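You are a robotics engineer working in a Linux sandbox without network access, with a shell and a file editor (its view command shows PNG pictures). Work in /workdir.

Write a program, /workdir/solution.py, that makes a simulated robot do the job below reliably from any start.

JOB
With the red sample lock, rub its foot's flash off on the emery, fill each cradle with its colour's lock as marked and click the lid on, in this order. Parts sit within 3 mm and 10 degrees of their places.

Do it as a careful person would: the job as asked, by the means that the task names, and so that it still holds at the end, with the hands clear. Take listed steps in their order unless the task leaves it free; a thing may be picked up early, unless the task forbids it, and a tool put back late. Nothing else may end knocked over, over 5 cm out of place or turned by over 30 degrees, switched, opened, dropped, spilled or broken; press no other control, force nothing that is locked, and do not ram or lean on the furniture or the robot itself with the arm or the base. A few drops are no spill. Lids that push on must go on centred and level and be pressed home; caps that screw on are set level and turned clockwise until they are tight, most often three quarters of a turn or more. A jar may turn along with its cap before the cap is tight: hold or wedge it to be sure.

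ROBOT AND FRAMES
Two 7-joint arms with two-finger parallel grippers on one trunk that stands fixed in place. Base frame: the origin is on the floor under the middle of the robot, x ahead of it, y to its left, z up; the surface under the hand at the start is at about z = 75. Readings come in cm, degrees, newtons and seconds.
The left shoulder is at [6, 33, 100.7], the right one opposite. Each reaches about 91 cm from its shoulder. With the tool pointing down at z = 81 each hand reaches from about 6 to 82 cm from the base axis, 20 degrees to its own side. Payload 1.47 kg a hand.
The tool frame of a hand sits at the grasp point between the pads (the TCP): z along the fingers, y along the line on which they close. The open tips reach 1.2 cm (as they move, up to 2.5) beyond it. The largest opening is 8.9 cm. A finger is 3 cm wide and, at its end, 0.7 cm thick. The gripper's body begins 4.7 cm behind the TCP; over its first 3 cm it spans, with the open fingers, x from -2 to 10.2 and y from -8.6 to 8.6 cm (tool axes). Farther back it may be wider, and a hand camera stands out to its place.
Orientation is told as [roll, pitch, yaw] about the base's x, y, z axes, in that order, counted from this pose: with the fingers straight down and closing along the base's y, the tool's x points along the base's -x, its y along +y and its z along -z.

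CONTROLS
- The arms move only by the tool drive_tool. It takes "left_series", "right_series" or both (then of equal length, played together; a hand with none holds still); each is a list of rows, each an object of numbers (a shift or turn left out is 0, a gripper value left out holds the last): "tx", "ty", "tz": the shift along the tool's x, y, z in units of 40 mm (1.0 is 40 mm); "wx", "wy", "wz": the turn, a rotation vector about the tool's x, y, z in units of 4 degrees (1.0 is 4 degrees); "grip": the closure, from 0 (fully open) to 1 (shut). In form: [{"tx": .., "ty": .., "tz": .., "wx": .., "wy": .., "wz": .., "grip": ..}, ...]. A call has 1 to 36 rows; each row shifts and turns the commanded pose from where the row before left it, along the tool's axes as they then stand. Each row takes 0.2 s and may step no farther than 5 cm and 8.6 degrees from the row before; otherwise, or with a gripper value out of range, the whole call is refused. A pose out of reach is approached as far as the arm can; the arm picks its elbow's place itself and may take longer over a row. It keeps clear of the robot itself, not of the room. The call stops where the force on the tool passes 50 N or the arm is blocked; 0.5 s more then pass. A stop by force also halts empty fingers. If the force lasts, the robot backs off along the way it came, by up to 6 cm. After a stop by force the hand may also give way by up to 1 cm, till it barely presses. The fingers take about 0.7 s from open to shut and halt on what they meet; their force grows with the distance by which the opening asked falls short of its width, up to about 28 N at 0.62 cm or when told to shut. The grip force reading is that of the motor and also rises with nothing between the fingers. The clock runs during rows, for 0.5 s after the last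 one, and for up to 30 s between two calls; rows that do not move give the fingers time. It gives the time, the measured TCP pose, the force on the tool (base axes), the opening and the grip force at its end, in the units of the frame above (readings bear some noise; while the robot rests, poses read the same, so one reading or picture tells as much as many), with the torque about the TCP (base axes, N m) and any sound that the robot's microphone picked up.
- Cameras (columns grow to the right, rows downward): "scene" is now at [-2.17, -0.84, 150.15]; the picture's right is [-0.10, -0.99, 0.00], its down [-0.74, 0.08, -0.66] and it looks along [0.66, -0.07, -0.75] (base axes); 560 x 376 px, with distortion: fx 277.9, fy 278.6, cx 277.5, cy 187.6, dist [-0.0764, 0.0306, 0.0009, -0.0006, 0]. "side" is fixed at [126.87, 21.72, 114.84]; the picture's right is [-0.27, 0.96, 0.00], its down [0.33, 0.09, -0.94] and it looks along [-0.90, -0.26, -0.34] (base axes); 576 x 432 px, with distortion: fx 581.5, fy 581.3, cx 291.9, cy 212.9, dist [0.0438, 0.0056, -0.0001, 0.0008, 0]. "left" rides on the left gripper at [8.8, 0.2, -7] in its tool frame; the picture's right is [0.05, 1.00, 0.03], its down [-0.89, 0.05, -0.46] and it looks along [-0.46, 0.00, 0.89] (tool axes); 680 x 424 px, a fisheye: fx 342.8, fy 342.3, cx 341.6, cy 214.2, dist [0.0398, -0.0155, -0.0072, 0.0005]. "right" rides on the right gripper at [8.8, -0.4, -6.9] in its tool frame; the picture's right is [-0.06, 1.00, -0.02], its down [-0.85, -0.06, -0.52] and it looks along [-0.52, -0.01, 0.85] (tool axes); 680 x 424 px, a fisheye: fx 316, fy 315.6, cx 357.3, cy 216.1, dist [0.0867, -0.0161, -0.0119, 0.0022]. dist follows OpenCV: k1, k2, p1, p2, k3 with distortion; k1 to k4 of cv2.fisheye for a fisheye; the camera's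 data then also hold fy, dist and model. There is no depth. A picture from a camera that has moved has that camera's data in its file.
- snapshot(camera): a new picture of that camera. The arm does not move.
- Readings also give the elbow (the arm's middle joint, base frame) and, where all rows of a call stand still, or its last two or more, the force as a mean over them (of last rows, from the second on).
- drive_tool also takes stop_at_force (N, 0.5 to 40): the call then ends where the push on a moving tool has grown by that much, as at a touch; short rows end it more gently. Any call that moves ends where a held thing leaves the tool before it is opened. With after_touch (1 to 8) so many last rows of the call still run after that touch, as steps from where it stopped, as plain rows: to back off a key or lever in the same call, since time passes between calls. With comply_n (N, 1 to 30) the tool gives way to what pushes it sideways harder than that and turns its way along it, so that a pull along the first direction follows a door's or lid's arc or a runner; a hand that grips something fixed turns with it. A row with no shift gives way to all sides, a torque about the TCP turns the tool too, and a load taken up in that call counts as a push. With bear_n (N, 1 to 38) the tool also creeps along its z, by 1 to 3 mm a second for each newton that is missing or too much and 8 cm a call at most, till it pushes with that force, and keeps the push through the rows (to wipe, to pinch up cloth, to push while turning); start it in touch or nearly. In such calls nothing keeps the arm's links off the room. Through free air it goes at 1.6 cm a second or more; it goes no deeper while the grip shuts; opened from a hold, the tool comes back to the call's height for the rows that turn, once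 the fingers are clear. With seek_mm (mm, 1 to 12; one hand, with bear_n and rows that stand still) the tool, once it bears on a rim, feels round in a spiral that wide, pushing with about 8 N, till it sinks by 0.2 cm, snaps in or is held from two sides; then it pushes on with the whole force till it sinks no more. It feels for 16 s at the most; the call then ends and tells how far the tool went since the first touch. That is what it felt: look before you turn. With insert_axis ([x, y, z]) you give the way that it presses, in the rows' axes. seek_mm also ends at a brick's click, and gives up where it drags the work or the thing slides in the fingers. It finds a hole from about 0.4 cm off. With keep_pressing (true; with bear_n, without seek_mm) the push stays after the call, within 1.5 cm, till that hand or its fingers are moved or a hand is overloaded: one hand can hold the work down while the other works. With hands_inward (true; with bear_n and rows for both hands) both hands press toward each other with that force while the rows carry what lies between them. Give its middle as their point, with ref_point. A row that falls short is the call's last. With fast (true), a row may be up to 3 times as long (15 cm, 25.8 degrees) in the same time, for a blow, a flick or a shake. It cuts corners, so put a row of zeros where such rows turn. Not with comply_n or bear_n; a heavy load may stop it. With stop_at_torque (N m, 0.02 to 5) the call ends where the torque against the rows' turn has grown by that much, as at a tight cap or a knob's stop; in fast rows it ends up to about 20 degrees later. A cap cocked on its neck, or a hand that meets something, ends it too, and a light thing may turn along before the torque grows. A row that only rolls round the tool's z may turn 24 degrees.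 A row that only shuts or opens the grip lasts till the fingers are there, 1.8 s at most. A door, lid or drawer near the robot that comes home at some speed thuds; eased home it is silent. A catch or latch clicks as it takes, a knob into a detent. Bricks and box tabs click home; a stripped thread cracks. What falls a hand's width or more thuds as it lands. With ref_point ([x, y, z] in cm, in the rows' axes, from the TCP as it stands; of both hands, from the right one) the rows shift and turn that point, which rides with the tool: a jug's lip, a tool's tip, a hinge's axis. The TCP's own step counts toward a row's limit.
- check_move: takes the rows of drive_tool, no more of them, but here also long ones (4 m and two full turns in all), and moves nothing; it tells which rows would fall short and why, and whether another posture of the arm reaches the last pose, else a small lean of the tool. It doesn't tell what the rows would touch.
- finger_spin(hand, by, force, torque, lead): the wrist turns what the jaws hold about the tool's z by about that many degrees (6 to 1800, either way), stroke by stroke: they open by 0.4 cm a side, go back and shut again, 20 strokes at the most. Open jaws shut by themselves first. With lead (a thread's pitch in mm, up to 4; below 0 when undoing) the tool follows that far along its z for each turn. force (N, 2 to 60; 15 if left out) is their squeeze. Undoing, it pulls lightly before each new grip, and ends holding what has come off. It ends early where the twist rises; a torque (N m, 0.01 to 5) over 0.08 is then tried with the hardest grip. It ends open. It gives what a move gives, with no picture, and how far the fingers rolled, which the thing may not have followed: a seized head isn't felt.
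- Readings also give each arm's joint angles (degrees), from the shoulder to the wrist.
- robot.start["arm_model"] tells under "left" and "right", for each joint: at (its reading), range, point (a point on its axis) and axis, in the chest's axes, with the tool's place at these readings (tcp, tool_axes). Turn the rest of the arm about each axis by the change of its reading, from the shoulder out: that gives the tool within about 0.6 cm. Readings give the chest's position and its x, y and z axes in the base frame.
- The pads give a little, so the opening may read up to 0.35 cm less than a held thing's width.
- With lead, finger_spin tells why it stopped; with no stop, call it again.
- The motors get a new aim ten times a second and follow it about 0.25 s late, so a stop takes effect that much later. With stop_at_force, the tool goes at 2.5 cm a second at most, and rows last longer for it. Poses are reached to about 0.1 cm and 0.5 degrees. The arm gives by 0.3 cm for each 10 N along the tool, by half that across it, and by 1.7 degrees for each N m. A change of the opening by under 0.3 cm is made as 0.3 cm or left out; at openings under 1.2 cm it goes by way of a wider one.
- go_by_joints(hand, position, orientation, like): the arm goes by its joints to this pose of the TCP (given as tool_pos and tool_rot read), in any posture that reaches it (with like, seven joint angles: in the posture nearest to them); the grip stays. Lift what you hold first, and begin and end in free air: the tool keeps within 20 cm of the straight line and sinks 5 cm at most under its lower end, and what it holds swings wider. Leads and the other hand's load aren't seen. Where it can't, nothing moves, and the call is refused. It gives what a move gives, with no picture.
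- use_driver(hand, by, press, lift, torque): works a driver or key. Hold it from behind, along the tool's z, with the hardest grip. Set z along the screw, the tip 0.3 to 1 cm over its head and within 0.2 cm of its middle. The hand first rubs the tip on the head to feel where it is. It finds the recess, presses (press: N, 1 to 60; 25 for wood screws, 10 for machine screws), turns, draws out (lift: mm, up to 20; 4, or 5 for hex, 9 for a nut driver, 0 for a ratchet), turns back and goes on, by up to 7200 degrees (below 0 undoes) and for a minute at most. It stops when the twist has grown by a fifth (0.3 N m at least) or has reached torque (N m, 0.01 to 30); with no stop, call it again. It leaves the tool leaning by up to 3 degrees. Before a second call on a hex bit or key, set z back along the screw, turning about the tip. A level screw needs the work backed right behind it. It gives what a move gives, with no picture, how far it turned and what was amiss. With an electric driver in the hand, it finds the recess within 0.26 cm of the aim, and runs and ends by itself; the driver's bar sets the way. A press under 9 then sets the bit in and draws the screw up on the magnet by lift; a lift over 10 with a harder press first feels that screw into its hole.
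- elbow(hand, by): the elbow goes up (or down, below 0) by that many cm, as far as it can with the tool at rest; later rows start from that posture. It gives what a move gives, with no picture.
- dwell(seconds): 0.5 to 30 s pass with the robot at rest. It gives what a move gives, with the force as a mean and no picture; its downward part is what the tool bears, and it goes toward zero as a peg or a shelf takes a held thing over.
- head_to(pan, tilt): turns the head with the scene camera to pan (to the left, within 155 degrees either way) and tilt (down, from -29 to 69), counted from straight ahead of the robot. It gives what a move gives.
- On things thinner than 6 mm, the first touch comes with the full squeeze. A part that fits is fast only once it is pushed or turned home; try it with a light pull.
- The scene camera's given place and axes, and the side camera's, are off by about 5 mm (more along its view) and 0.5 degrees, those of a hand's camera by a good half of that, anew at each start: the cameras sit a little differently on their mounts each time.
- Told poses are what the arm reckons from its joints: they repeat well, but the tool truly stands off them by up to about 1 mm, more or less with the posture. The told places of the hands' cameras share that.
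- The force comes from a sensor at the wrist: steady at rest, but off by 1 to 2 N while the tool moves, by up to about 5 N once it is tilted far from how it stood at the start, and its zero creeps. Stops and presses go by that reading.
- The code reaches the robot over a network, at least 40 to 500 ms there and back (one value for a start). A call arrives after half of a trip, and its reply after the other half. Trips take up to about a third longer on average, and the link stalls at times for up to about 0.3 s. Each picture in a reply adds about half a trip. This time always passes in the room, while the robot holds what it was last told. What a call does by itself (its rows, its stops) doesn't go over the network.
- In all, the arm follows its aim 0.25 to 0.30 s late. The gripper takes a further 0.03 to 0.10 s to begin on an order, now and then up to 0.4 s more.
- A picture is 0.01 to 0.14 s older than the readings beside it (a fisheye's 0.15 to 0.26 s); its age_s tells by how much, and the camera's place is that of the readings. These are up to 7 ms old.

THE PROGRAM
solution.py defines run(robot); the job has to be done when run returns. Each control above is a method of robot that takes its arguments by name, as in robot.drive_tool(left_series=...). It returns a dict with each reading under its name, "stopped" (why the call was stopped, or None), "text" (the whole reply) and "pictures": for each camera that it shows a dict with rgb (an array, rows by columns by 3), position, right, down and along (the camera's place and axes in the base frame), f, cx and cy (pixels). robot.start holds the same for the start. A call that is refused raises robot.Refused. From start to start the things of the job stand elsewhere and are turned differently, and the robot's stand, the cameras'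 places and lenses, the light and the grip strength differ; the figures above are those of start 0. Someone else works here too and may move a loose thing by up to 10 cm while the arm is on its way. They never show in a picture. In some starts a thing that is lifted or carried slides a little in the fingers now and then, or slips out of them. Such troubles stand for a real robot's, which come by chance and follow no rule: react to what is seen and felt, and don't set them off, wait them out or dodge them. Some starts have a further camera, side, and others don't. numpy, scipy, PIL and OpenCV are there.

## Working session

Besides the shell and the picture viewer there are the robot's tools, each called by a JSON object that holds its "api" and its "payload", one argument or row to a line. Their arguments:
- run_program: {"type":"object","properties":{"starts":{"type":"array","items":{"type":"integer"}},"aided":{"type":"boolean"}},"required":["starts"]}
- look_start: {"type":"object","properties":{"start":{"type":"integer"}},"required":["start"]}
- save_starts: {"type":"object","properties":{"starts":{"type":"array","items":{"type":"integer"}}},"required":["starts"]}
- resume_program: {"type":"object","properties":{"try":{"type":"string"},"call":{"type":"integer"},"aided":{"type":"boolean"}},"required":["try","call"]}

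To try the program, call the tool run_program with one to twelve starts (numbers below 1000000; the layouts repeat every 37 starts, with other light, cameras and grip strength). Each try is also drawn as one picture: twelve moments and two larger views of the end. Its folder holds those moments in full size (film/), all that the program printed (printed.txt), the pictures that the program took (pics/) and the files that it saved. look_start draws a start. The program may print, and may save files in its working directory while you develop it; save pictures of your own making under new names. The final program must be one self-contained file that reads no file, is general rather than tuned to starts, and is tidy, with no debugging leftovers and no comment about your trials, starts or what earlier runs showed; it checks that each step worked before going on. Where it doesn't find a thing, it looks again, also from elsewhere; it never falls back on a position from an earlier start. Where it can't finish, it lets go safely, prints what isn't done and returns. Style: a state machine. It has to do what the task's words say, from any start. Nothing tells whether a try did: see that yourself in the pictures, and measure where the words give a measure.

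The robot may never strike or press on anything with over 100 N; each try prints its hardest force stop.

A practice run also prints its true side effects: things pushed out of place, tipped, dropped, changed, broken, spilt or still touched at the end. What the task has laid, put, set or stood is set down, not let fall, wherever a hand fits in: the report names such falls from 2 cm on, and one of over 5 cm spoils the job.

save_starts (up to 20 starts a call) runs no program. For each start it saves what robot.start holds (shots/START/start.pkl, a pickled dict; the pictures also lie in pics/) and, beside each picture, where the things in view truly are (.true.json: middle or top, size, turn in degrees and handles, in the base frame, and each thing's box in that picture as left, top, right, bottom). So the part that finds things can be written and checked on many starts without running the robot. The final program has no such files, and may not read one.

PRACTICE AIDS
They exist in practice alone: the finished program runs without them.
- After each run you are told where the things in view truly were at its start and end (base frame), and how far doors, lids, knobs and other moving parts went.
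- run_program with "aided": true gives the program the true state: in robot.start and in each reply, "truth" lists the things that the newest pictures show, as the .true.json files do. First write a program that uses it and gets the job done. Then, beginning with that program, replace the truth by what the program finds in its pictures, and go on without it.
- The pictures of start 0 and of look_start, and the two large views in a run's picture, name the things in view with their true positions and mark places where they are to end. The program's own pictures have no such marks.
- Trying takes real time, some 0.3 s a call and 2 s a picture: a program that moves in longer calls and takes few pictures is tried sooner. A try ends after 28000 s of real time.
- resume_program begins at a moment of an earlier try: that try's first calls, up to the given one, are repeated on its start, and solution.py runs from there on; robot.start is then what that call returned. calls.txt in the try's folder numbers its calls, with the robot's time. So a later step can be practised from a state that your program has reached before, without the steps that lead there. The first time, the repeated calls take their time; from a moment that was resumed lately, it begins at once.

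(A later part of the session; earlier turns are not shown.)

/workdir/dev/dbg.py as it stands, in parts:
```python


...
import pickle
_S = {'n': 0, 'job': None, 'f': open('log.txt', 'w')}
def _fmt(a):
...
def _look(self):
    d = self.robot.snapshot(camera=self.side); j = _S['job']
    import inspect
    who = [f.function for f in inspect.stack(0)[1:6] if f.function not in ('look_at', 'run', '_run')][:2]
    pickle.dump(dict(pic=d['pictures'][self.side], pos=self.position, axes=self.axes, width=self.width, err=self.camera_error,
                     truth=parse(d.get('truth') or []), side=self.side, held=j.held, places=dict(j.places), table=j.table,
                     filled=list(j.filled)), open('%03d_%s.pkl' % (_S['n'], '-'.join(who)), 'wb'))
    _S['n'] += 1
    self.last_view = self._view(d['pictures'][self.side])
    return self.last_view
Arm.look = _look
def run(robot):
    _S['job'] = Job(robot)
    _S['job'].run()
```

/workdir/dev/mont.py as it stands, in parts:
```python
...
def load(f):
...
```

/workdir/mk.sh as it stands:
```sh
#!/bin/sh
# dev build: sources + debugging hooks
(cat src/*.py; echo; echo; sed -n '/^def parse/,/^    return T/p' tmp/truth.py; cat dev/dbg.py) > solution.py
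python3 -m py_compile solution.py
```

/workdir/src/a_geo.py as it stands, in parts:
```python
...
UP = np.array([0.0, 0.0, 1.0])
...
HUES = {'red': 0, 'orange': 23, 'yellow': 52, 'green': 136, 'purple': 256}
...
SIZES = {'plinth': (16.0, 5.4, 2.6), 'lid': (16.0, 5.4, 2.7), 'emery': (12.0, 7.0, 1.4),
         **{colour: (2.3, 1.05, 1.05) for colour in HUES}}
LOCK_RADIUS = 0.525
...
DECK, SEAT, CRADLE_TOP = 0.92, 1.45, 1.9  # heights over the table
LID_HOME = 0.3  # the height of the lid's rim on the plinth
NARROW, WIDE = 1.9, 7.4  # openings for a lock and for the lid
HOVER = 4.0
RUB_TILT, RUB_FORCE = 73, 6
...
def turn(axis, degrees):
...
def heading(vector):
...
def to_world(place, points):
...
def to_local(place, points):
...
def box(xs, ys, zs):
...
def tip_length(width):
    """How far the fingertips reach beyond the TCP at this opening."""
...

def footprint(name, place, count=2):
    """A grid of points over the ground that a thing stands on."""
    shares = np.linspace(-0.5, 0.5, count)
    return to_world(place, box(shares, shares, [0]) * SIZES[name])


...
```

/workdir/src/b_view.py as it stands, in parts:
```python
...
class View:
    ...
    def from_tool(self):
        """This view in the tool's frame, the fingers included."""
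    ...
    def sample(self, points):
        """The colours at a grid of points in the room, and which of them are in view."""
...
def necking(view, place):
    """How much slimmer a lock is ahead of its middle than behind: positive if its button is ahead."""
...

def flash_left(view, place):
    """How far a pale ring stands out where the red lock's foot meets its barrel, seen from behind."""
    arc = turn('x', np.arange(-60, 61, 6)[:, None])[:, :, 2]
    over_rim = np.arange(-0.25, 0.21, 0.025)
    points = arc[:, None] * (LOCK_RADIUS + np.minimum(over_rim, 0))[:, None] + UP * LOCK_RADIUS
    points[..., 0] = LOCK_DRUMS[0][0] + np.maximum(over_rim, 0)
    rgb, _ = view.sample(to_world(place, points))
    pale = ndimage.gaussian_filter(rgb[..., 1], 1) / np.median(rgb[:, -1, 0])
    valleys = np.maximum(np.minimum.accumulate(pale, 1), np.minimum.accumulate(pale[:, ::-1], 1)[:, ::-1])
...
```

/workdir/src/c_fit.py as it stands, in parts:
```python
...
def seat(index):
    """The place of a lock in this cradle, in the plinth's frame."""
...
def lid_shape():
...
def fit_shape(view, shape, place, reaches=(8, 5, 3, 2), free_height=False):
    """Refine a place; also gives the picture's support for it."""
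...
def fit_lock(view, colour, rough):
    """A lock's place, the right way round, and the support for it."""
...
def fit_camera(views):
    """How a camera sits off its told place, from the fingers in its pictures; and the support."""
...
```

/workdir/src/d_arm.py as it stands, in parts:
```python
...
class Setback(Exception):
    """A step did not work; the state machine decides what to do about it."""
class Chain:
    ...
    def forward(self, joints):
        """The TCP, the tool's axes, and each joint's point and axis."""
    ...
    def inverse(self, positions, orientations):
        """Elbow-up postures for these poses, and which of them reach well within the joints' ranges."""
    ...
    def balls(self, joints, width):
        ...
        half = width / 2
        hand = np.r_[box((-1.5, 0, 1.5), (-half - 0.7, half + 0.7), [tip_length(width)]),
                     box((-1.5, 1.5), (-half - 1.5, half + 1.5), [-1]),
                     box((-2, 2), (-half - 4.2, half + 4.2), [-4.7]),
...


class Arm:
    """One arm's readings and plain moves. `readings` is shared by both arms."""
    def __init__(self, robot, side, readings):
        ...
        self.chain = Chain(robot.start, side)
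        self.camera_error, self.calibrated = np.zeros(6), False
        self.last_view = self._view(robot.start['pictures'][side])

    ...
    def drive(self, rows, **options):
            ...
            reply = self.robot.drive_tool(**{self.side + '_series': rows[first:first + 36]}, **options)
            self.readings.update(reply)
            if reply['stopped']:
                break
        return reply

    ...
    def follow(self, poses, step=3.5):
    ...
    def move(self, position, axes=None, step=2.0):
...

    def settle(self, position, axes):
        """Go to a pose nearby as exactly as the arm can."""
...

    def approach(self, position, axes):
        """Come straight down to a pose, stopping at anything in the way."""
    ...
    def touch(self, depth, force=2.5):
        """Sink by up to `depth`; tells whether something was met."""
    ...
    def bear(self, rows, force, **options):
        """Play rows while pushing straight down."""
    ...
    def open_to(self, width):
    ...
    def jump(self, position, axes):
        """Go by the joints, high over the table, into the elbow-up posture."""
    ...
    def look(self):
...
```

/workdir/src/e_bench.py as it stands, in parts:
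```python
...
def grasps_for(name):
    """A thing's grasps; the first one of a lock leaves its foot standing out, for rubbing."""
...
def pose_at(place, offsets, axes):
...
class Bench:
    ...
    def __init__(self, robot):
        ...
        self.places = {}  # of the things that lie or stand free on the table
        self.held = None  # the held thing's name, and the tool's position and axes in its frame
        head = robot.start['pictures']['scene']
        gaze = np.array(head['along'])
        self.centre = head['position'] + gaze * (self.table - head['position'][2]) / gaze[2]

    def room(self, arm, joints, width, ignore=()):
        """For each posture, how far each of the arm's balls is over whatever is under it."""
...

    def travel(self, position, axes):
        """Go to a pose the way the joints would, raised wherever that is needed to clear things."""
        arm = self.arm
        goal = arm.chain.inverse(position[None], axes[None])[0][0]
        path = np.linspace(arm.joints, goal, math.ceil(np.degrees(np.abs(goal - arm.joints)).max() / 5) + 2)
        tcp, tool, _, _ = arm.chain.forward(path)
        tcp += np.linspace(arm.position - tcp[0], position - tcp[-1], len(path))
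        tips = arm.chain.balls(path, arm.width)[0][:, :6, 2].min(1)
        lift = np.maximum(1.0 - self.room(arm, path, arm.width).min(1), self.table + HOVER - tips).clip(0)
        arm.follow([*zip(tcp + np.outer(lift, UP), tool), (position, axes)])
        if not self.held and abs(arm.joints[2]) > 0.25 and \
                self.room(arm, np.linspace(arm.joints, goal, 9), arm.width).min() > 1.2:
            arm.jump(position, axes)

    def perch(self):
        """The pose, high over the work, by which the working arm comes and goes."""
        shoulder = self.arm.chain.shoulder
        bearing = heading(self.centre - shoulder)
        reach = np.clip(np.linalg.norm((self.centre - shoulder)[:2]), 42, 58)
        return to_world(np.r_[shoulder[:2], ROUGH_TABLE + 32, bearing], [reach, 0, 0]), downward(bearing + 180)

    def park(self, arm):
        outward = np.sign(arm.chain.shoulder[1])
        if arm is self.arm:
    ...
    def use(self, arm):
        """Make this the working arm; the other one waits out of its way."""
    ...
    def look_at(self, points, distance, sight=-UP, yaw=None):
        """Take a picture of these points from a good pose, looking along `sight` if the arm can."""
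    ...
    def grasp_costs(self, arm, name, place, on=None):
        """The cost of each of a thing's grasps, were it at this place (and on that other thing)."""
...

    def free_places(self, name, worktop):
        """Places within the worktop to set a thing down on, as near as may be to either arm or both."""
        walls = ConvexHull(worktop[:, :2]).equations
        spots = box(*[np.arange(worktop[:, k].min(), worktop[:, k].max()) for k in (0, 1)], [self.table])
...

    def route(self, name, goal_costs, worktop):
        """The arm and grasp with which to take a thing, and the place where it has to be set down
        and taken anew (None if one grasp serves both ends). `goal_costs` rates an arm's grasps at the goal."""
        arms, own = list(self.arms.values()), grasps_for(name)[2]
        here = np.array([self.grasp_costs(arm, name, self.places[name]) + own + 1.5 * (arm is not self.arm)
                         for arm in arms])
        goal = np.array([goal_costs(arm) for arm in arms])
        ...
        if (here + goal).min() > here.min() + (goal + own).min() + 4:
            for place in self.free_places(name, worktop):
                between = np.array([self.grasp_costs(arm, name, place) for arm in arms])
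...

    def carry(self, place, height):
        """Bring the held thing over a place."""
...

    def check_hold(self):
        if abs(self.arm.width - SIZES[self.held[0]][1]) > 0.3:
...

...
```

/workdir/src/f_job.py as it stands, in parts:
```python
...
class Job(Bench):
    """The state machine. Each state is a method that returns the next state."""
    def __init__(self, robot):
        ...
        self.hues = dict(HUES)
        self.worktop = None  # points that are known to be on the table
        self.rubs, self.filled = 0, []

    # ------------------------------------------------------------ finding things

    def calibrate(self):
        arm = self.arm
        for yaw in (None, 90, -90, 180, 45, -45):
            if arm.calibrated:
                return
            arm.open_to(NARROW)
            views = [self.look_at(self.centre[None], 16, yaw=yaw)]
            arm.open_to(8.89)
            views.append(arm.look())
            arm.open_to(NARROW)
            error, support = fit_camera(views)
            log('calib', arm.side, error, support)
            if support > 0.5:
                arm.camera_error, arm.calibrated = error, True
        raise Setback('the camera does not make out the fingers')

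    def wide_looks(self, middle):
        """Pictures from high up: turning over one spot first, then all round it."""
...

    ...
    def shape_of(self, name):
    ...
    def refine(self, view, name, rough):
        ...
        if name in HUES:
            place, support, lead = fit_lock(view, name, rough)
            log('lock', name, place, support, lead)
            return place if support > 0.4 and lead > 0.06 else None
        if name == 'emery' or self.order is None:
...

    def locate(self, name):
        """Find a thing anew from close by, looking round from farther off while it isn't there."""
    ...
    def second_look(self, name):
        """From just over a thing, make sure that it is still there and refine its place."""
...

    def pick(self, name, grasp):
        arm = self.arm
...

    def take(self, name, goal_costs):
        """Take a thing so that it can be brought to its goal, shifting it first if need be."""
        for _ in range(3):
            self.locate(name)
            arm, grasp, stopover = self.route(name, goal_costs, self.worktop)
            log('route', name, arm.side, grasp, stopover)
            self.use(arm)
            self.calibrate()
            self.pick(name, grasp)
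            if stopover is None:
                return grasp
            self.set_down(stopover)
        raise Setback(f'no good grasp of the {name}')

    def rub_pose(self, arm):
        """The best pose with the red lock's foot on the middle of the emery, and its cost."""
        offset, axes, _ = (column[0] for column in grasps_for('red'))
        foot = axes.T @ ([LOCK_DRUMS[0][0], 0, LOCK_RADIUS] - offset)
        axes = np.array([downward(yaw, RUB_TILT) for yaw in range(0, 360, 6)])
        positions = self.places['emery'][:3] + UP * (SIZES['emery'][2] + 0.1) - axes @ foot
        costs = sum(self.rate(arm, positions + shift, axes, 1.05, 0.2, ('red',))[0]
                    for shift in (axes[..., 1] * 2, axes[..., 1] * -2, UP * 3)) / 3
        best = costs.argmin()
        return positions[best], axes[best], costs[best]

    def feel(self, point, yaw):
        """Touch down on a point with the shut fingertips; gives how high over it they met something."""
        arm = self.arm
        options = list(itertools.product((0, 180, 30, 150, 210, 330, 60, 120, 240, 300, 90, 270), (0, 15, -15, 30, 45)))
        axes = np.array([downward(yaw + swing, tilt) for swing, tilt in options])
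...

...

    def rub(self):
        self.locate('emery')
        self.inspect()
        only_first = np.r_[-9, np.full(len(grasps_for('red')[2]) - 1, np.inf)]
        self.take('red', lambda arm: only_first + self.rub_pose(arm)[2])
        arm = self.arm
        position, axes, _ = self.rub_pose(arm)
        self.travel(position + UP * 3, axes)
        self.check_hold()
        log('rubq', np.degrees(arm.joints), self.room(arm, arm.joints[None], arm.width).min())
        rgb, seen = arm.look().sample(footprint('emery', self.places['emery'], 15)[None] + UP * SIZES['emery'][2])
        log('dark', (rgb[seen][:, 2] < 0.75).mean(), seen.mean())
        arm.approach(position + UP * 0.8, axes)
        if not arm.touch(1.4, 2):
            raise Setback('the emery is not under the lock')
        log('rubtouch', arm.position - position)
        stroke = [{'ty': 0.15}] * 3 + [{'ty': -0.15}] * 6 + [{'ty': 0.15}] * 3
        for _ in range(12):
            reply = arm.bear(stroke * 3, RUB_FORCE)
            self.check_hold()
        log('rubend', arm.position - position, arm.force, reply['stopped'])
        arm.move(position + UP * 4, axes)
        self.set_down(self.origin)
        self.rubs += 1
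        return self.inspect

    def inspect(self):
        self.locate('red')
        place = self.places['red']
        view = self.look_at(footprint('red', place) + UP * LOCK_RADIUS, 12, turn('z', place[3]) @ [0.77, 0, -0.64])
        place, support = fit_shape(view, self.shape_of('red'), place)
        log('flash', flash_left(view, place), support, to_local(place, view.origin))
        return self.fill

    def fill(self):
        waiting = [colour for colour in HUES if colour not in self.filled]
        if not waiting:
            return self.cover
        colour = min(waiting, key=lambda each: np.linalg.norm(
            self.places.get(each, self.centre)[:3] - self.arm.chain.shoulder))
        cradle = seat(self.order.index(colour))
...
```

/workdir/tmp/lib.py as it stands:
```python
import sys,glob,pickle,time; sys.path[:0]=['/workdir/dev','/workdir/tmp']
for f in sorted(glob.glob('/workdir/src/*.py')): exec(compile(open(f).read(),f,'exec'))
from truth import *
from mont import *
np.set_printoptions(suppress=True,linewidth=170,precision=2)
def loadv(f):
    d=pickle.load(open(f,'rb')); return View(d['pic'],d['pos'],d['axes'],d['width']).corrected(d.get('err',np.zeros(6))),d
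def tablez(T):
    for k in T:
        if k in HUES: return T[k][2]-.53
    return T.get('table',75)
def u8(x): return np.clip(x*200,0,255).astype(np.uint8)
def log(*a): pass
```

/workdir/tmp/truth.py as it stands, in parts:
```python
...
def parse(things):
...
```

View /workdir/tmp/m.png

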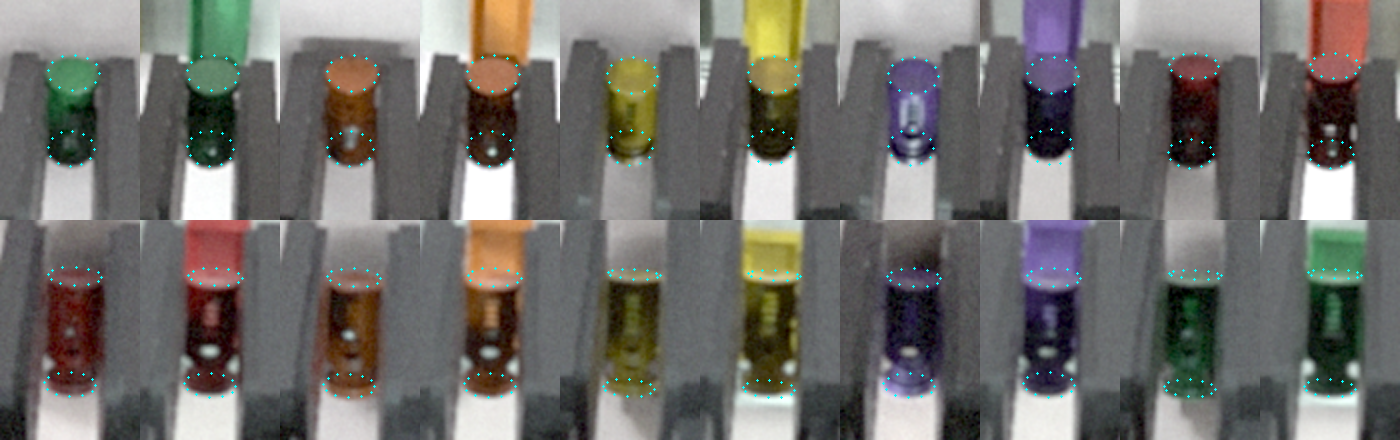

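```bash
cd /workdir && python3 - <<'E'
def sub(f,a,b):
    s=open(f).read(); assert s.count(a)==1,(f,a,s.count(a)); open(f,'w').write(s.replace(a,b))
def between(f,a,b,new):
    s=open(f).read(); i=s.index(a); j=s.index(b,i) if b else len(s); open(f,'w').write(s[:i]+new+s[j:])
open('tmp/ed.py','w').write('''def sub(f,a,b):
    s=open(f).read(); assert s.count(a)==1,(f,a,s.count(a)); open(f,'w').write(s.replace(a,b))
def between(f,a,b,new):
    s=open(f).read(); i=s.index(a); j=s.index(b,i) if b else len(s); open(f,'w').write(s[:i]+new+s[j:])
A,B,C,D,E_,F=['/workdir/src/'+n+'.py' for n in ('a_geo','b_view','c_fit','d_arm','e_bench','f_job')]
''')
exec(open('tmp/ed.py').read())
sub(B,'def flash_left','''def held_shift(view, offset, axes):
    """How far ahead of its place in this grasp a lock sits, by its end away from the camera."""
    view = view.from_tool()
    away = -np.sign(axes[0, 0])
    xs, ys = np.meshgrid(np.arange(0.1, 2.3, 0.02), (-0.2, 0, 0.2))
    rgb, _ = view.sample((np.dstack([xs * away, ys, 1.02 - ys ** 2]) - offset) @ axes)
    pale = ndimage.grey_opening(rgb.min((0, 2)), 15)
    rise = ndimage.gaussian_filter1d(np.sqrt(pale), 4, order=1, mode='nearest')
    return (xs[0, rise.argmax()] - SIZES['red'][0] / 2) * away


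def flash_left''')
sub(D,"self.camera_error, self.calibrated = np.zeros(6), False","self.camera_error, self.calibrated = np.zeros(6), False\n        self.sounds = []")
sub(D,"""            self.readings.update(reply)
            if reply['stopped']:""","""            self.readings.update(reply)
            self.sounds += [reply['heard']] if reply.get('heard') else []
            if reply['stopped']:""")
sub(E_,"""        self.held = None  # the held thing's name, and the tool's position and axes in its frame
""","""        self.held = None  # the held thing's name, and the tool's position and axes in its frame
        self.worktop = None  # points that are known to be on the table
        self.setbacks = 0  # since the last step that was done
""")
between(E_,"    def travel","    def perch",'''    def travel(self, position, axes):
        """Go to a pose the way the joints would, raised wherever hand or load need that to clear things."""
        arm = self.arm
        goal = arm.chain.inverse(position[None], axes[None])[0][0]
        path = np.linspace(arm.joints, goal, math.ceil(np.degrees(np.abs(goal - arm.joints)).max() / 5) + 2)
        tcp, tool, _, _ = arm.chain.forward(path)
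        tcp += np.linspace(arm.position - tcp[0], position - tcp[-1], len(path))
        lowest = fingertips(arm.width)
        if self.held:
            name, offset, grasp = self.held
            lowest = np.r_[lowest, (footprint(name, np.zeros(4)) - offset) @ grasp]
            level = Rotation.from_rotvec(np.cross(tool @ grasp[2], UP)).as_matrix() @ tool
            joints, reached = arm.chain.inverse(tcp, level)
            if name == 'lid' and reached.all():
                path, tool = joints, level
        gaps = np.minimum(self.room(arm, path, arm.width).min(1) - 1,
                          (tool[:, 2] @ lowest.T).min(1) + tcp[:, 2] - self.table - HOVER)
        arm.follow([*zip(tcp - np.outer(gaps.clip(None, 0), UP), tool), (position, axes)])
        if not self.held and abs(arm.joints[2]) > 0.25 and \\
                self.room(arm, np.linspace(arm.joints, goal, 9), arm.width).min() > 1.2:
            arm.jump(position, axes)

''')
sub(D,"""        hand = np.r_[box((-1.5, 0, 1.5), (-half - 0.7, half + 0.7), [tip_length(width)]),
                     box((-1.5, 1.5), (-half - 1.5, half + 1.5), [-1]),""","""        hand = np.r_[fingertips(width), box((-1.5, 1.5), (-half - 1.5, half + 1.5), [-1]),""")
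sub(A,"def footprint",'''def fingertips(width):
    return box((-1.5, 0, 1.5), (-width / 2 - 0.7, width / 2 + 0.7), [tip_length(width)])


def footprint''')
sub(E_,'''    def free_places(self, name, worktop):
        """Places within the worktop to set a thing down on, as near as may be to either arm or both."""
''','''    def free_places(self, name):
        """Places on the worktop to set a thing down on, as handy as may be for either arm or both."""
        worktop = self.worktop
''')
sub(E_,"def route(self, name, goal_costs, worktop):","def route(self, name, goal_costs):")
sub(E_,"self.free_places(name, worktop)","self.free_places(name)")
sub(E_,"""        arms, own = list(self.arms.values()), grasps_for(name)[2]
""","""        arms, own = list(self.arms.values()), grasps_for(name)[2]
        own = own + np.random.default_rng(self.setbacks).random(len(own)) * self.setbacks  # another way each time
""")
between(E_,"    def check_hold",None,'''    def holding(self):
        return self.held and abs(self.arm.width - SIZES[self.held[0]][1]) < 0.4

    def check_hold(self):
        if not self.holding():
            raise Setback(f'the {self.held[0]} is not in the hand')

    def held_place(self):
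        _, offset, grasp = self.held
        axes = self.arm.axes @ grasp.T
        return np.r_[self.arm.position - axes @ offset, heading(axes[:, 0])]

    def hover(self, name, place, offset, axes):
        self.arm.open_to(WIDE if name == 'lid' else NARROW)
        self.travel(*pose_at(place, offset + UP * HOVER, axes))

    def grip(self, name, place, offset, axes):
        """From the hover, come down round a thing and shut the fingers on it."""
        arm = self.arm
        if name == 'lid':
            arm.approach(*pose_at(place, offset, axes))
        else:
            arm.approach(*pose_at(place, offset + UP * 0.4, axes))
            arm.touch(0.8)
            log('ground', arm.position[2] - place[2] - offset[2])
            if arm.position[2] - place[2] - offset[2] > 0.3:
                raise Setback(f'the fingers do not get down beside the {name}')
        arm.drive([{'grip': 1.0}])
        self.held = name, offset + [to_local(place, arm.position)[0] - offset[0], 0, 0], axes
        self.places.pop(name, None)
        self.check_hold()

    def lower(self, place, gap):
        """Lower the held thing from `gap` over a place until it touches; gives how high over it that was."""
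        position, axes = pose_at(place, *self.held[1:])
        self.arm.approach(position + UP * gap, axes)
        self.arm.touch(gap + 0.4)
        self.check_hold()
        return self.arm.position[2] - position[2]

    def let_go(self):
        self.arm.open_to(WIDE if self.held[0] == 'lid' else NARROW - 0.2)
        self.held = None
        self.arm.rise(HOVER)

    def set_down(self, place):
        self.carry(place, HOVER)
        log('down', self.lower(place, 0.8))
        self.places[self.held[0]] = place
        self.let_go()


''')
sub(D,"    def settle(self","""    def rise(self, height):
        self.move(self.position + UP * height)

    def settle(self""")
between(F,"        self.worktop = None","    # ------------------------------------------------------------ finding","""        self.origin = None  # where the held thing was taken from
        self.rubbed, self.smooth, self.filled, self.covered = 0, False, [], False
        self.step = self.prepare  # the state to go back to after a setback

""")
between(F,"    def calibrate","    def wide_looks",'''    def calibrate(self):
        """Find how the working hand's camera sits, from its pictures of the fingers over the cloth."""
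        arm, yaws, fits = self.arm, [None, 90, -90, 180, 45, -45], []
        while not arm.calibrated:
            views = [self.look_at(self.centre[None], 16, yaw=yaws.pop(0))]
            arm.open_to(8.89)
            views.append(arm.look())
            arm.open_to(NARROW)
            fits.append(fit_camera(views))
            error, support = max(fits, key=lambda fit: fit[1])
            log('calib', arm.side, *fits[-1])
            if support > 0.5 or not yaws:
                arm.camera_error, arm.calibrated = error * (support > 0.25), True

''')
sub(F,"""            place, support, lead = fit_lock(view, name, rough)
            log('lock', name, place, support, lead)
            return place if support > 0.4 and lead > 0.06 else None""","""            place, support = fit_lock(view, name, rough)
            log('lock', name, place, support, necking(view, place))
            return place if support > 0.36 and 0.09 < necking(view, place) < 0.45 else None""")
between(F,"    def pick","    def rub_pose",'''    def take(self, name, goal_costs):
        """Take a thing so that it can be brought to its goal, shifting it first if need be."""
        for _ in range(3):
            self.locate(name)
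            arm, grasp, stopover = self.route(name, goal_costs)
            log('route', name, arm.side, grasp, stopover)
            offset, axes, _ = (column[grasp] for column in grasps_for(name))
            self.use(arm)
            self.calibrate()
            self.hover(name, self.places[name], offset, axes)
            self.origin = self.second_look(name)
            self.grip(name, self.origin, offset, axes)
            log('shift0', held_shift(arm.look(), *self.held[1:]), arm.width)
            arm.rise(HOVER)
            self.check_hold()
            if stopover is None:
                return grasp
            self.set_down(stopover)
        raise Setback(f'no good grasp of the {name}')

    def take_back(self, name, place, offset, axes):
        """Lift a thing that does not sit right off the plinth again."""
        self.hover(name, place, offset, axes)
        self.grip(name, place, offset, axes)
        raise Setback(f'the {name} did not sit right')

''')
sub(F,"itertools.product((0, 180, 30, 150, 210, 330, 60, 120, 240, 300, 90, 270), (0, 15, -15, 30, 45)))","itertools.product(range(0, 360, 30), tilts))")
sub(F,"def feel(self, point, yaw):","def feel(self, point, yaw, tilts=(15, -15, 30, 45)):")
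between(F,"    def rub(self)",None,'''    def rub(self):
        self.locate('emery')
        only_first = np.r_[-9, np.full(len(grasps_for('red')[2]) - 1, np.inf)]
        self.take('red', lambda arm: only_first + self.rub_pose(arm)[2])
        arm = self.arm
        position, axes, _ = self.rub_pose(arm)
        self.travel(position + UP * 3, axes)
        self.check_hold()
        log('rubq', np.degrees(arm.joints), self.room(arm, arm.joints[None], arm.width).min())
        view = arm.look()
        rgb, seen = view.sample(footprint('emery', self.places['emery'], 15)[None] + UP * SIZES['emery'][2])
        log('dark', (rgb[seen][:, 2] < 0.75).mean(), seen.mean(), 'shift', held_shift(view, *self.held[1:]))
        arm.approach(position + UP * 0.8, axes)
        if not arm.touch(1.4, 2):
            raise Setback('the emery is not under the lock')
        log('rubtouch', arm.position - position)
        stroke = [{'ty': 0.15}] * 3 + [{'ty': -0.15}] * 6 + [{'ty': 0.15}] * 3
        for _ in range(2):
            reply = arm.bear(stroke * 3, RUB_FORCE)
            log('rub', arm.position - position, arm.force, reply['stopped'])
            self.check_hold()
            self.rubbed += 1
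        arm.move(position + UP * 4, axes)
        log('shift', held_shift(arm.look(), *self.held[1:]))
        self.set_down(self.origin)
        return self.inspect

    def inspect(self):
        self.locate('red')
        place = self.places['red']
        view = self.look_at(footprint('red', place) + UP * LOCK_RADIUS, 12, turn('z', place[3]) @ [0.77, 0, -0.64])
        place, support = fit_shape(view, self.shape_of('red'), place)
        log('flash', flash_left(view, place), support, to_local(place, view.origin))
        self.smooth = flash_left(view, place) < 0.04
        if self.smooth:
            return self.fill
        return self.rub if self.rubbed < 16 else self.give_up

    def fill(self):
        colour = min(set(HUES) - set(self.filled), key=lambda each: np.linalg.norm(
            self.places.get(each, self.centre)[:3] - self.arm.chain.shoulder))
        cradle = seat(self.order.index(colour))

        def goal():
            plinth = self.places['plinth']
            return np.r_[to_world(plinth, cradle[:3]), plinth[3] + cradle[3]]

        _, axes, costs = grasps_for(colour)
        unfit = np.where((np.abs(axes[:, 2, 1]) > 0.01) | (np.arange(len(costs)) == 0), np.inf, 0)
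        self.take(colour, lambda arm: self.grasp_costs(arm, colour, goal(), 'plinth') + unfit)
        grasp = self.held[1:]
        self.carry(goal(), HOVER - SEAT)
        self.second_look('plinth')
        shift = held_shift(self.arm.last_view, *grasp)
        log('shift1', shift)
        if abs(shift) > 0.25:
            raise Setback(f'the {colour} lock has slid in the fingers')
        height = self.lower(goal(), 1.2)
        self.let_go()
        self.arm.look()
        tops = [self.feel(to_world(goal(), [x, 0, 2 * LOCK_RADIUS]), goal()[3]) for x in (-0.8, 0.3)]
        log('placed', colour, height, tops)
        if abs(np.mean(tops)) > 0.3 or np.ptp(tops) > 0.25:
            self.arm.rise(2)
            self.take_back(colour, goal() + [0, 0, 0.4, 0], *grasp)
        self.arm.rise(2)
        self.arm.open_to(NARROW)
        self.filled.append(colour)
        return self.fill if len(self.filled) < len(HUES) else self.cover

    def cover(self):
        def goals():
            return [self.places['plinth'] + [0, 0, LID_HOME, flip] for flip in (0, 180)]

        def costs(arm):
            return np.array([self.grasp_costs(arm, 'lid', goal, 'plinth') for goal in goals()])

        self.locate('plinth')
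        index = self.take('lid', lambda arm: costs(arm).min(0))
        arm, grasp = self.arm, self.held[1:]
        goal = goals()[costs(arm)[:, index].argmin()]
        self.carry(goal, 2.8)
        arm.settle(*pose_at(goal + [0, 0, 2.8, 0], *grasp))
        place, support = fit_shape(arm.look(), lid_shape(), self.held_place(), (14, 8, 5, 3, 2))
        log('inhand', to_local(self.held_place(), place[:3]), place[3] - self.held_place()[3], support)
        if support < 0.2 or np.linalg.norm((place - self.held_place())[:3]) > 0.3:
            raise Setback('the lid has slid in the fingers')
        arm.sounds.clear()
        height = self.lower(goal, 1.2)
        arm.look()
        log('lid', height)
        if height > 0.15:
            reply = arm.bear([{}] * 4, 4, seek_mm=3)
            log('seek', to_local(goal, self.held_place()[:3]), reply['stopped'])
            arm.look()
        place = self.held_place()
        self.let_go()
        top = np.r_[place[:2], goal[2] + SIZES['lid'][2]]
        log('lidtop', self.feel(top, place[3], (0, 15, -15, 30, 45)))
        for force in (10, 16, 24, 31, 38):
            if 'snap' not in arm.sounds:
                arm.bear([{}] * 8, force)
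                log('press', force, arm.sounds, arm.force)
        arm.rise(3)
        log('lidends', [self.feel(top + turn('z', place[3]) @ [x, 0, 0], place[3]) for x in (-5, 5)])
        arm.rise(3)
        arm.look()
        if 'snap' not in arm.sounds:
            self.take_back('lid', place, *grasp)
        self.covered = True
        return self.finish

    def recover(self):
        """Get the hand free and see anew how things stand, then take up the step that failed."""
        if self.arm:
            self.arm.rise(max(self.table + 7 - self.arm.position[2], 1))
            self.free_hand()
            for name in ('plinth', 'lid') if self.worktop is not None else ():
                self.locate(name)
        return self.step

    def free_hand(self):
        if self.holding():
            self.set_down(self.origin)
        elif self.held:
            self.places[self.held[0]] = np.r_[self.held_place()[:2], self.table, self.held_place()[3]]
            self.held = None
        self.arm.open_to(NARROW)

    def give_up(self):
        undone = [] if self.smooth else ["rubbing the red lock's flash off"]
        undone += [f'filling the {colour} cradle' for colour in HUES if colour not in self.filled]
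        print('Not done:', ', '.join(undone + ['clicking the lid on']))
        return self.finish

    def finish(self):
        if self.arm:
            self.free_hand()
            self.park(self.arm)

    def run(self):
        state = self.prepare
        while state:
            if state != self.recover:
                self.step = state
            try:
                following = state()
                if state != self.recover:
                    self.setbacks = 0
                state = following
            except (Setback, self.robot.Refused) as trouble:
                print(f'{state.__name__}: {trouble}')
                log('SETBACK', state.__name__, trouble)
                self.setbacks += 1
                if state == self.finish:
                    return
                state = self.recover if self.setbacks < 6 else self.give_up


def run(robot):
    Job(robot).run()
''')
sub('dev/dbg.py',"    _S['n'] += 1\n","""    _S['n'] += 1
    for k, t in parse(d.get('truth') or []).items():
        if k == 'table': continue
        if j.held and j.held[0] == k: _S['T'].pop(k, None); continue
        o = _S['T'].get(k)
        if o is not None and np.linalg.norm(o[:3] - t[:3]) > 0.25: log('MOVED', k, o, t)
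        _S['T'][k] = t
""")
sub('dev/dbg.py',"'job': None,","'job': None, 'T': {},")
sub('dev/dbg.py',"Arm.look = _look\n","""Arm.look = _look
_drive0 = Arm.drive
def _drive(self, rows, **o):
    r = _drive0(self, rows, **o)
    if r.get('heard') or (r['stopped'] and o.get('stop_at_force', 9) > 3): log('CALL', r.get('heard'), '|', r['stopped'], self.position, self.width)
    return r
Arm.drive = _drive
""")
E
./mk.sh && cat > tmp/t6.py <<'E'
exec(open('tmp/lib.py').read())
for f in sorted(glob.glob('runs/017*/*.pkl')):
    d=pickle.load(open(f,'rb'))
    if d['held'] and d['held'][0]!='lid':
        v,d=loadv(f); print(f[14:25],d['held'][0],'%.2f'%held_shift(v,*d['held'][1:]),end=' | ')
E
python3 tmp/t6.py
```

```text
0/019_pick- red -0.01 | 0/022_pick- red -0.03 | 0/023_rub-< red -0.11 | 0/028_pick- red -0.11 | 0/031_pick- red -0.03 | 0/032_secon red -0.05 | 0/036_pick- orange 0.01 | 0/037_secon orange -0.03 | 0/041_pick- yellow -0.11 | 0/044_pick- yellow -0.03 | 0/045_secon yellow -0.07 | 0/049_pick- purple 0.01 | 0/052_pick- purple -0.03 | 0/053_secon purple -0.03 | 0/057_pick- green 0.09 | 0/060_pick- green 0.01 | 0/061_secon green -0.03 | 4/017_pick- red 0.05 | 4/018_rub-< red -0.01 | 4/023_pick- green 0.01 | 4/024_secon green -0.05 | 4/028_pick- orange 0.01 | 4/029_secon orange -0.03 | 4/033_pick- yellow -0.11 | 4/034_secon yellow -0.11 | 4/038_pick- purple -0.09 | 4/039_secon purple -0.17 | 4/043_pick- red 0.05 | 4/044_secon red -0.01 | 
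```

{"api": "run_program", "payload": {
  "starts": [1,2,3,5],
  "aided": true
}}

```text
start 1: the program ran to its end; ended at 1124 s after 517 calls; force stops 0; side effects: case lid is still touched; picture: runs/018_start1/film.png
truly, at the start (base frame, cm): sample lock middle [42.9, 54.8, 74.8], turned -38.0 degrees; sample lock middle [41.2, 43.3, 74.8], turned -103.0 degrees; sample lock middle [38.6, 25.3, 74.8], turned -125.0 degrees; sample lock middle [42.9, 38.2, 74.8], turned -122.0 degrees; sample lock middle [43.0, 28.0, 74.8], turned -26.0 degrees; case lid middle [38.3, 14.0, 75.6], turned -57.0 degrees; lid middle [73.3, -3.1, 95.2], turned 103.0 degrees; mug middle [61.7, 0.8, 79.1], turned -171.0 degrees; water bottle middle [73.3, -3.1, 84.9], turned 103.0 degrees; bowl middle [71.4, 11.9, 76.4], turned 107.0 degrees; red lock button middle [43.6, 55.7, 74.8], slid to -0.0 (shut 0.0, open 0.4); green lock button middle [42.4, 43.1, 74.8], slid to -0.0 (shut 0.0, open 0.4); emery pad middle [52.0, 57.2, 74.9], turned -91.0 degrees; purple lock button middle [43.9, 37.6, 74.8], slid to -0.0 (shut 0.0, open 0.4); sample plinth middle [49.9, 39.5, 75.2], turned -81.0 degrees; cord lock middle [74.3, 20.9, 74.8], turned -179.0 degrees
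truly, at the end (base frame, cm): sample lock middle [50.8, 39.7, 76.2], turned 98.0 degrees; sample lock middle [50.0, 45.3, 76.2], turned 99.0 degrees; sample lock middle [50.5, 42.5, 76.2], turned 100.0 degrees; sample lock middle [51.0, 35.3, 75.7], turned -80.0 degrees; sample lock middle [51.8, 34.1, 76.2], turned 99.0 degrees; case lid middle [38.3, 14.0, 75.6], turned -56.0 degrees; orange lock button middle [50.7, 34.0, 76.2], slid to -0.0 (shut 0.0, open 0.4); purple lock button middle [52.1, 35.5, 75.7], slid to -0.0 (shut 0.0, open 0.4); mug middle [61.7, 0.8, 79.1], turned -171.0 degrees; red lock button middle [49.6, 39.6, 76.2], slid to -0.0 (shut 0.0, open 0.4); sample plinth middle [49.9, 39.5, 75.2], turned -81.0 degrees; yellow lock button middle [49.3, 42.3, 76.2], slid to -0.0 (shut 0.0, open 0.4); cord lock button middle [63.1, 32.4, 74.8], slid to -0.0 (shut 0.0, open 0.4); cord lock middle [64.0, 33.1, 74.8], turned 40.0 degrees; green lock button middle [48.9, 45.1, 76.2], slid to -0.0 (shut 0.0, open 0.4); bowl middle [71.4, 11.9, 76.4], turned 107.0 degrees
truly, parts that move: red lock button slides from 0 (shut) to 4 (open) mm: -0 at the start, -0 to -0 on the way, -0 at the end; green lock button slides from 0 (shut) to 4 (open) mm: -0 at the start, -0 to -0 on the way, -0 at the end; purple lock button slides from 0 (shut) to 4 (open) mm: -0 at the start, -0 to -0 on the way, -0 at the end; yellow lock button slides from 0 (shut) to 4 (open) mm: -0 at the start, -0 to -0 on the way, -0 at the end; orange lock button slides from 0 (shut) to 4 (open) mm: -0 at the start, -0 to -0 on the way, -0 at the end; cord lock button slides from 0 (shut) to 4 (open) mm: -0 at the start, -0 to -0 on the way, -0 at the end
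cover: the lid has slid in the fingers
cover: the lid has slid in the fingers
recover: something is in the way
recover: something is in the way
recover: something is in the way
recover: something is in the way
Not done: clicking the lid on
finish: something is in the way

start 2: the program ran to its end; ended at 996 s after 539 calls; force stops 0; side effects: none; picture: runs/018_start2/film.png
truly, at the start (base frame, cm): sample lock middle [67.7, 13.3, 76.4], turned -82.0 degrees; sample lock middle [65.3, 1.2, 76.4], turned -104.0 degrees; sample lock middle [55.1, -4.9, 76.4], turned 147.0 degrees; sample lock middle [73.7, 9.4, 76.4], turned -127.0 degrees; sample lock middle [69.1, 8.6, 76.4], turned -53.0 degrees; case lid middle [59.0, -22.1, 77.2], turned 104.0 degrees; yellow lock button middle [54.5, -5.9, 76.4], slid to -0.0 (shut 0.0, open 0.4); mug middle [48.5, -40.0, 80.6], turned 175.0 degrees; green lock button middle [66.4, 0.9, 76.4], slid to -0.0 (shut 0.0, open 0.4); lid middle [58.9, -50.8, 96.9], turned 50.0 degrees; sample plinth middle [73.5, -3.5, 76.8], turned -162.0 degrees; bowl middle [68.1, -38.0, 78.1], turned 46.0 degrees; cord lock button middle [77.9, -18.0, 76.4], slid to -0.0 (shut 0.0, open 0.4); orange lock button middle [70.0, 9.3, 76.4], slid to -0.0 (shut 0.0, open 0.4); water bottle middle [58.9, -50.8, 86.5], turned 50.0 degrees; cord lock middle [79.0, -18.1, 76.4], turned -5.0 degrees
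truly, at the end (base frame, cm): sample lock middle [72.7, -5.1, 77.3], turned 17.0 degrees; sample lock middle [79.4, -2.6, 77.8], turned 18.0 degrees; sample lock middle [76.6, -3.6, 77.8], turned 18.0 degrees; sample lock middle [71.3, -5.3, 77.8], turned 19.0 degrees; sample lock middle [68.6, -6.2, 77.8], turned 18.0 degrees; case lid middle [59.0, -22.1, 77.2], turned 104.0 degrees; lid middle [58.9, -50.8, 96.9], turned 50.0 degrees; mug middle [48.5, -40.0, 80.6], turned 175.0 degrees; water bottle middle [58.9, -50.8, 86.5], turned 50.0 degrees
truly, parts that move: yellow lock button slides from 0 (shut) to 4 (open) mm: -0 at the start, -0 to -0 on the way, -0 at the end; green lock button slides from 0 (shut) to 4 (open) mm: -0 at the start, -0 to -0 on the way, -0 at the end; cord lock button slides from 0 (shut) to 4 (open) mm: -0 at the start, -0 to -0 on the way, -0 at the end; orange lock button slides from 0 (shut) to 4 (open) mm: -0 at the start, -0 to -0 on the way, -0 at the end; red lock button slides from 0 (shut) to 4 (open) mm: -0 at the start, -0 to -0 on the way, -0 at the end; purple lock button slides from 0 (shut) to 4 (open) mm: -0 at the start, -0 to -0 on the way, -0 at the end
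fill: the red is not in the hand
fill: the green is not in the hand
recover: the left hand fell short: stopped in row 2 (left hand): the held thing left the tool; the commanded pose is now the measured one
fill: the red is not to be seen
fill: the red is not to be seen
fill: the red is not to be seen
fill: the red is not to be seen
fill: the red is not to be seen
fill: the red is not to be seen
Not done: filling the red cradle, filling the green cradle, clicking the lid on

start 3: the program ran to its end; ended at 1098 s after 513 calls; force stops 0; side effects: none; picture: runs/018_start3/film.png
truly, at the start (base frame, cm): sample lock middle [68.2, 13.1, 75.4], turned -61.0 degrees; sample lock middle [58.0, -1.5, 75.4], turned -149.0 degrees; sample lock middle [50.9, 2.6, 75.4], turned -178.0 degrees; sample lock middle [52.8, 5.6, 75.4], turned 177.0 degrees; sample lock middle [56.2, 9.3, 75.4], turned -50.0 degrees; case lid middle [44.1, -15.0, 76.2], turned -16.0 degrees; yellow lock button middle [50.9, 1.5, 75.4], slid to -0.0 (shut 0.0, open 0.4); orange lock button middle [57.1, 10.0, 75.4], slid to -0.0 (shut 0.0, open 0.4); purple lock button middle [52.8, 4.5, 75.4], slid to -0.0 (shut 0.0, open 0.4); green lock button middle [58.6, -2.5, 75.4], slid to -0.0 (shut 0.0, open 0.4); sample plinth middle [65.9, -1.4, 75.8], turned -110.0 degrees; mug middle [49.2, -39.2, 79.5], turned 152.0 degrees; red lock button middle [69.2, 13.7, 75.4], slid to -0.0 (shut 0.0, open 0.4); lid middle [59.5, -48.4, 95.9], turned 70.0 degrees; cord lock middle [74.5, -14.9, 75.4], turned 1.0 degrees; bowl middle [64.8, -37.0, 77.0], turned 21.0 degrees
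truly, at the end (base frame, cm): sample lock middle [67.0, -1.3, 76.9], turned 69.0 degrees; sample lock middle [69.2, 4.1, 76.9], turned 69.0 degrees; sample lock middle [67.9, 0.0, 76.3], turned -116.0 degrees; sample lock middle [66.2, -3.7, 76.9], turned 69.0 degrees; sample lock middle [64.8, -4.9, 76.3], turned 70.0 degrees; case lid middle [66.2, -0.9, 76.6], turned -111.0 degrees; lid middle [59.5, -48.4, 95.9], turned 70.0 degrees; mug middle [49.2, -39.2, 79.5], turned 152.0 degrees; water bottle middle [59.5, -48.4, 85.5], turned 70.0 degrees
truly, parts that move: yellow lock button slides from 0 (shut) to 4 (open) mm: -0 at the start, -0 to -0 on the way, -0 at the end; orange lock button slides from 0 (shut) to 4 (open) mm: -0 at the start, -0 to -0 on the way, -0 at the end; purple lock button slides from 0 (shut) to 4 (open) mm: -0 at the start, -0 to -0 on the way, -0 at the end; green lock button slides from 0 (shut) to 4 (open) mm: -0 at the start, -0 to -0 on the way, -0 at the end; red lock button slides from 0 (shut) to 4 (open) mm: -0 at the start, -0 to -0 on the way, -0 at the end; cord lock button slides from 0 (shut) to 4 (open) mm: -0 at the start, -0 to -0 on the way, -0 at the end
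fill: the green is not in the hand
cover: the left hand fell short: None
recover: the plinth is not to be seen
recover: the plinth is not to be seen
recover: the plinth is not to be seen
recover: the plinth is not to be seen
recover: the plinth is not to be seen
Not done: clicking the lid on

start 5: the program ran to its end; ended at 678 s after 286 calls; force stops 0; side effects: none; picture: runs/018_start5/film.png
truly, at the start (base frame, cm): sample lock middle [34.5, 53.5, 75.3], turned -42.0 degrees; sample lock middle [34.5, 38.2, 75.3], turned -73.0 degrees; sample lock middle [42.6, 25.3, 75.3], turned -154.0 degrees; sample lock middle [39.9, 47.0, 75.3], turned -122.0 degrees; sample lock middle [36.6, 48.1, 75.3], turned -26.0 degrees; case lid middle [46.6, 14.9, 76.1], turned -56.0 degrees; purple lock button middle [40.9, 46.4, 75.3], slid to -0.0 (shut 0.0, open 0.4); orange lock button middle [37.1, 49.1, 75.3], slid to -0.0 (shut 0.0, open 0.4); red lock button middle [35.3, 54.4, 75.3], slid to -0.0 (shut 0.0, open 0.4); lid middle [69.6, -2.2, 95.7], turned 97.0 degrees; emery pad middle [46.3, 54.7, 75.4], turned -97.0 degrees; green lock button middle [35.6, 38.5, 75.3], slid to -0.0 (shut 0.0, open 0.4); sample plinth middle [46.9, 40.1, 75.7], turned -94.0 degrees; mug middle [58.3, 1.2, 79.2], turned -89.0 degrees; yellow lock button middle [43.1, 24.3, 75.3], slid to -0.0 (shut 0.0, open 0.4); springless cord lock middle [59.8, 47.1, 75.3], turned 64.0 degrees
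truly, at the end (base frame, cm): sample lock middle [34.5, 53.5, 75.3], turned -42.0 degrees; sample lock middle [34.5, 38.2, 75.3], turned -73.0 degrees; sample lock middle [42.6, 25.3, 75.3], turned -154.0 degrees; sample lock middle [39.9, 47.0, 75.3], turned -122.0 degrees; sample lock middle [36.6, 48.1, 75.3], turned -26.0 degrees; case lid middle [46.6, 14.9, 76.1], turned -56.0 degrees; orange lock button middle [37.1, 49.1, 75.3], slid to -0.0 (shut 0.0, open 0.4); green lock button middle [35.6, 38.5, 75.3], slid to -0.0 (shut 0.0, open 0.4); red lock button middle [35.3, 54.4, 75.3], slid to -0.0 (shut 0.0, open 0.4); purple lock button middle [40.9, 46.4, 75.3], slid to -0.0 (shut 0.0, open 0.4); sample plinth middle [46.9, 40.1, 75.7], turned -94.0 degrees; emery pad middle [46.3, 54.7, 75.4], turned -97.0 degrees; yellow lock button middle [43.1, 24.3, 75.3], slid to -0.0 (shut 0.0, open 0.4); springless cord lock middle [59.8, 47.1, 75.3], turned 64.0 degrees
truly, parts that move: purple lock button slides from 0 (shut) to 4 (open) mm: -0 at the start, -0 to -0 on the way, -0 at the end; orange lock button slides from 0 (shut) to 4 (open) mm: -0 at the start, -0 to -0 on the way, -0 at the end; red lock button slides from 0 (shut) to 4 (open) mm: -0 at the start, -0 to -0 on the way, -0 at the end; green lock button slides from 0 (shut) to 4 (open) mm: -0 at the start, -0 to -0 on the way, -0 at the end; yellow lock button slides from 0 (shut) to 4 (open) mm: -0 at the start, -0 to -0 on the way, -0 at the end; cord lock button slides from 0 (shut) to 4 (open) mm: -0 at the start, -0 to -0 on the way, -0 at the end
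survey: the lid is not to be seen
survey: the lid is not to be seen
survey: the lid is not to be seen
survey: the lid is not to be seen
survey: the lid is not to be seen
survey: the lid is not to be seen
Not done: rubbing the red lock's flash off, filling the red cradle, filling the orange cradle, filling the yellow cradle, filling the green cradle, filling the purple cradle, clicking the lid on
```

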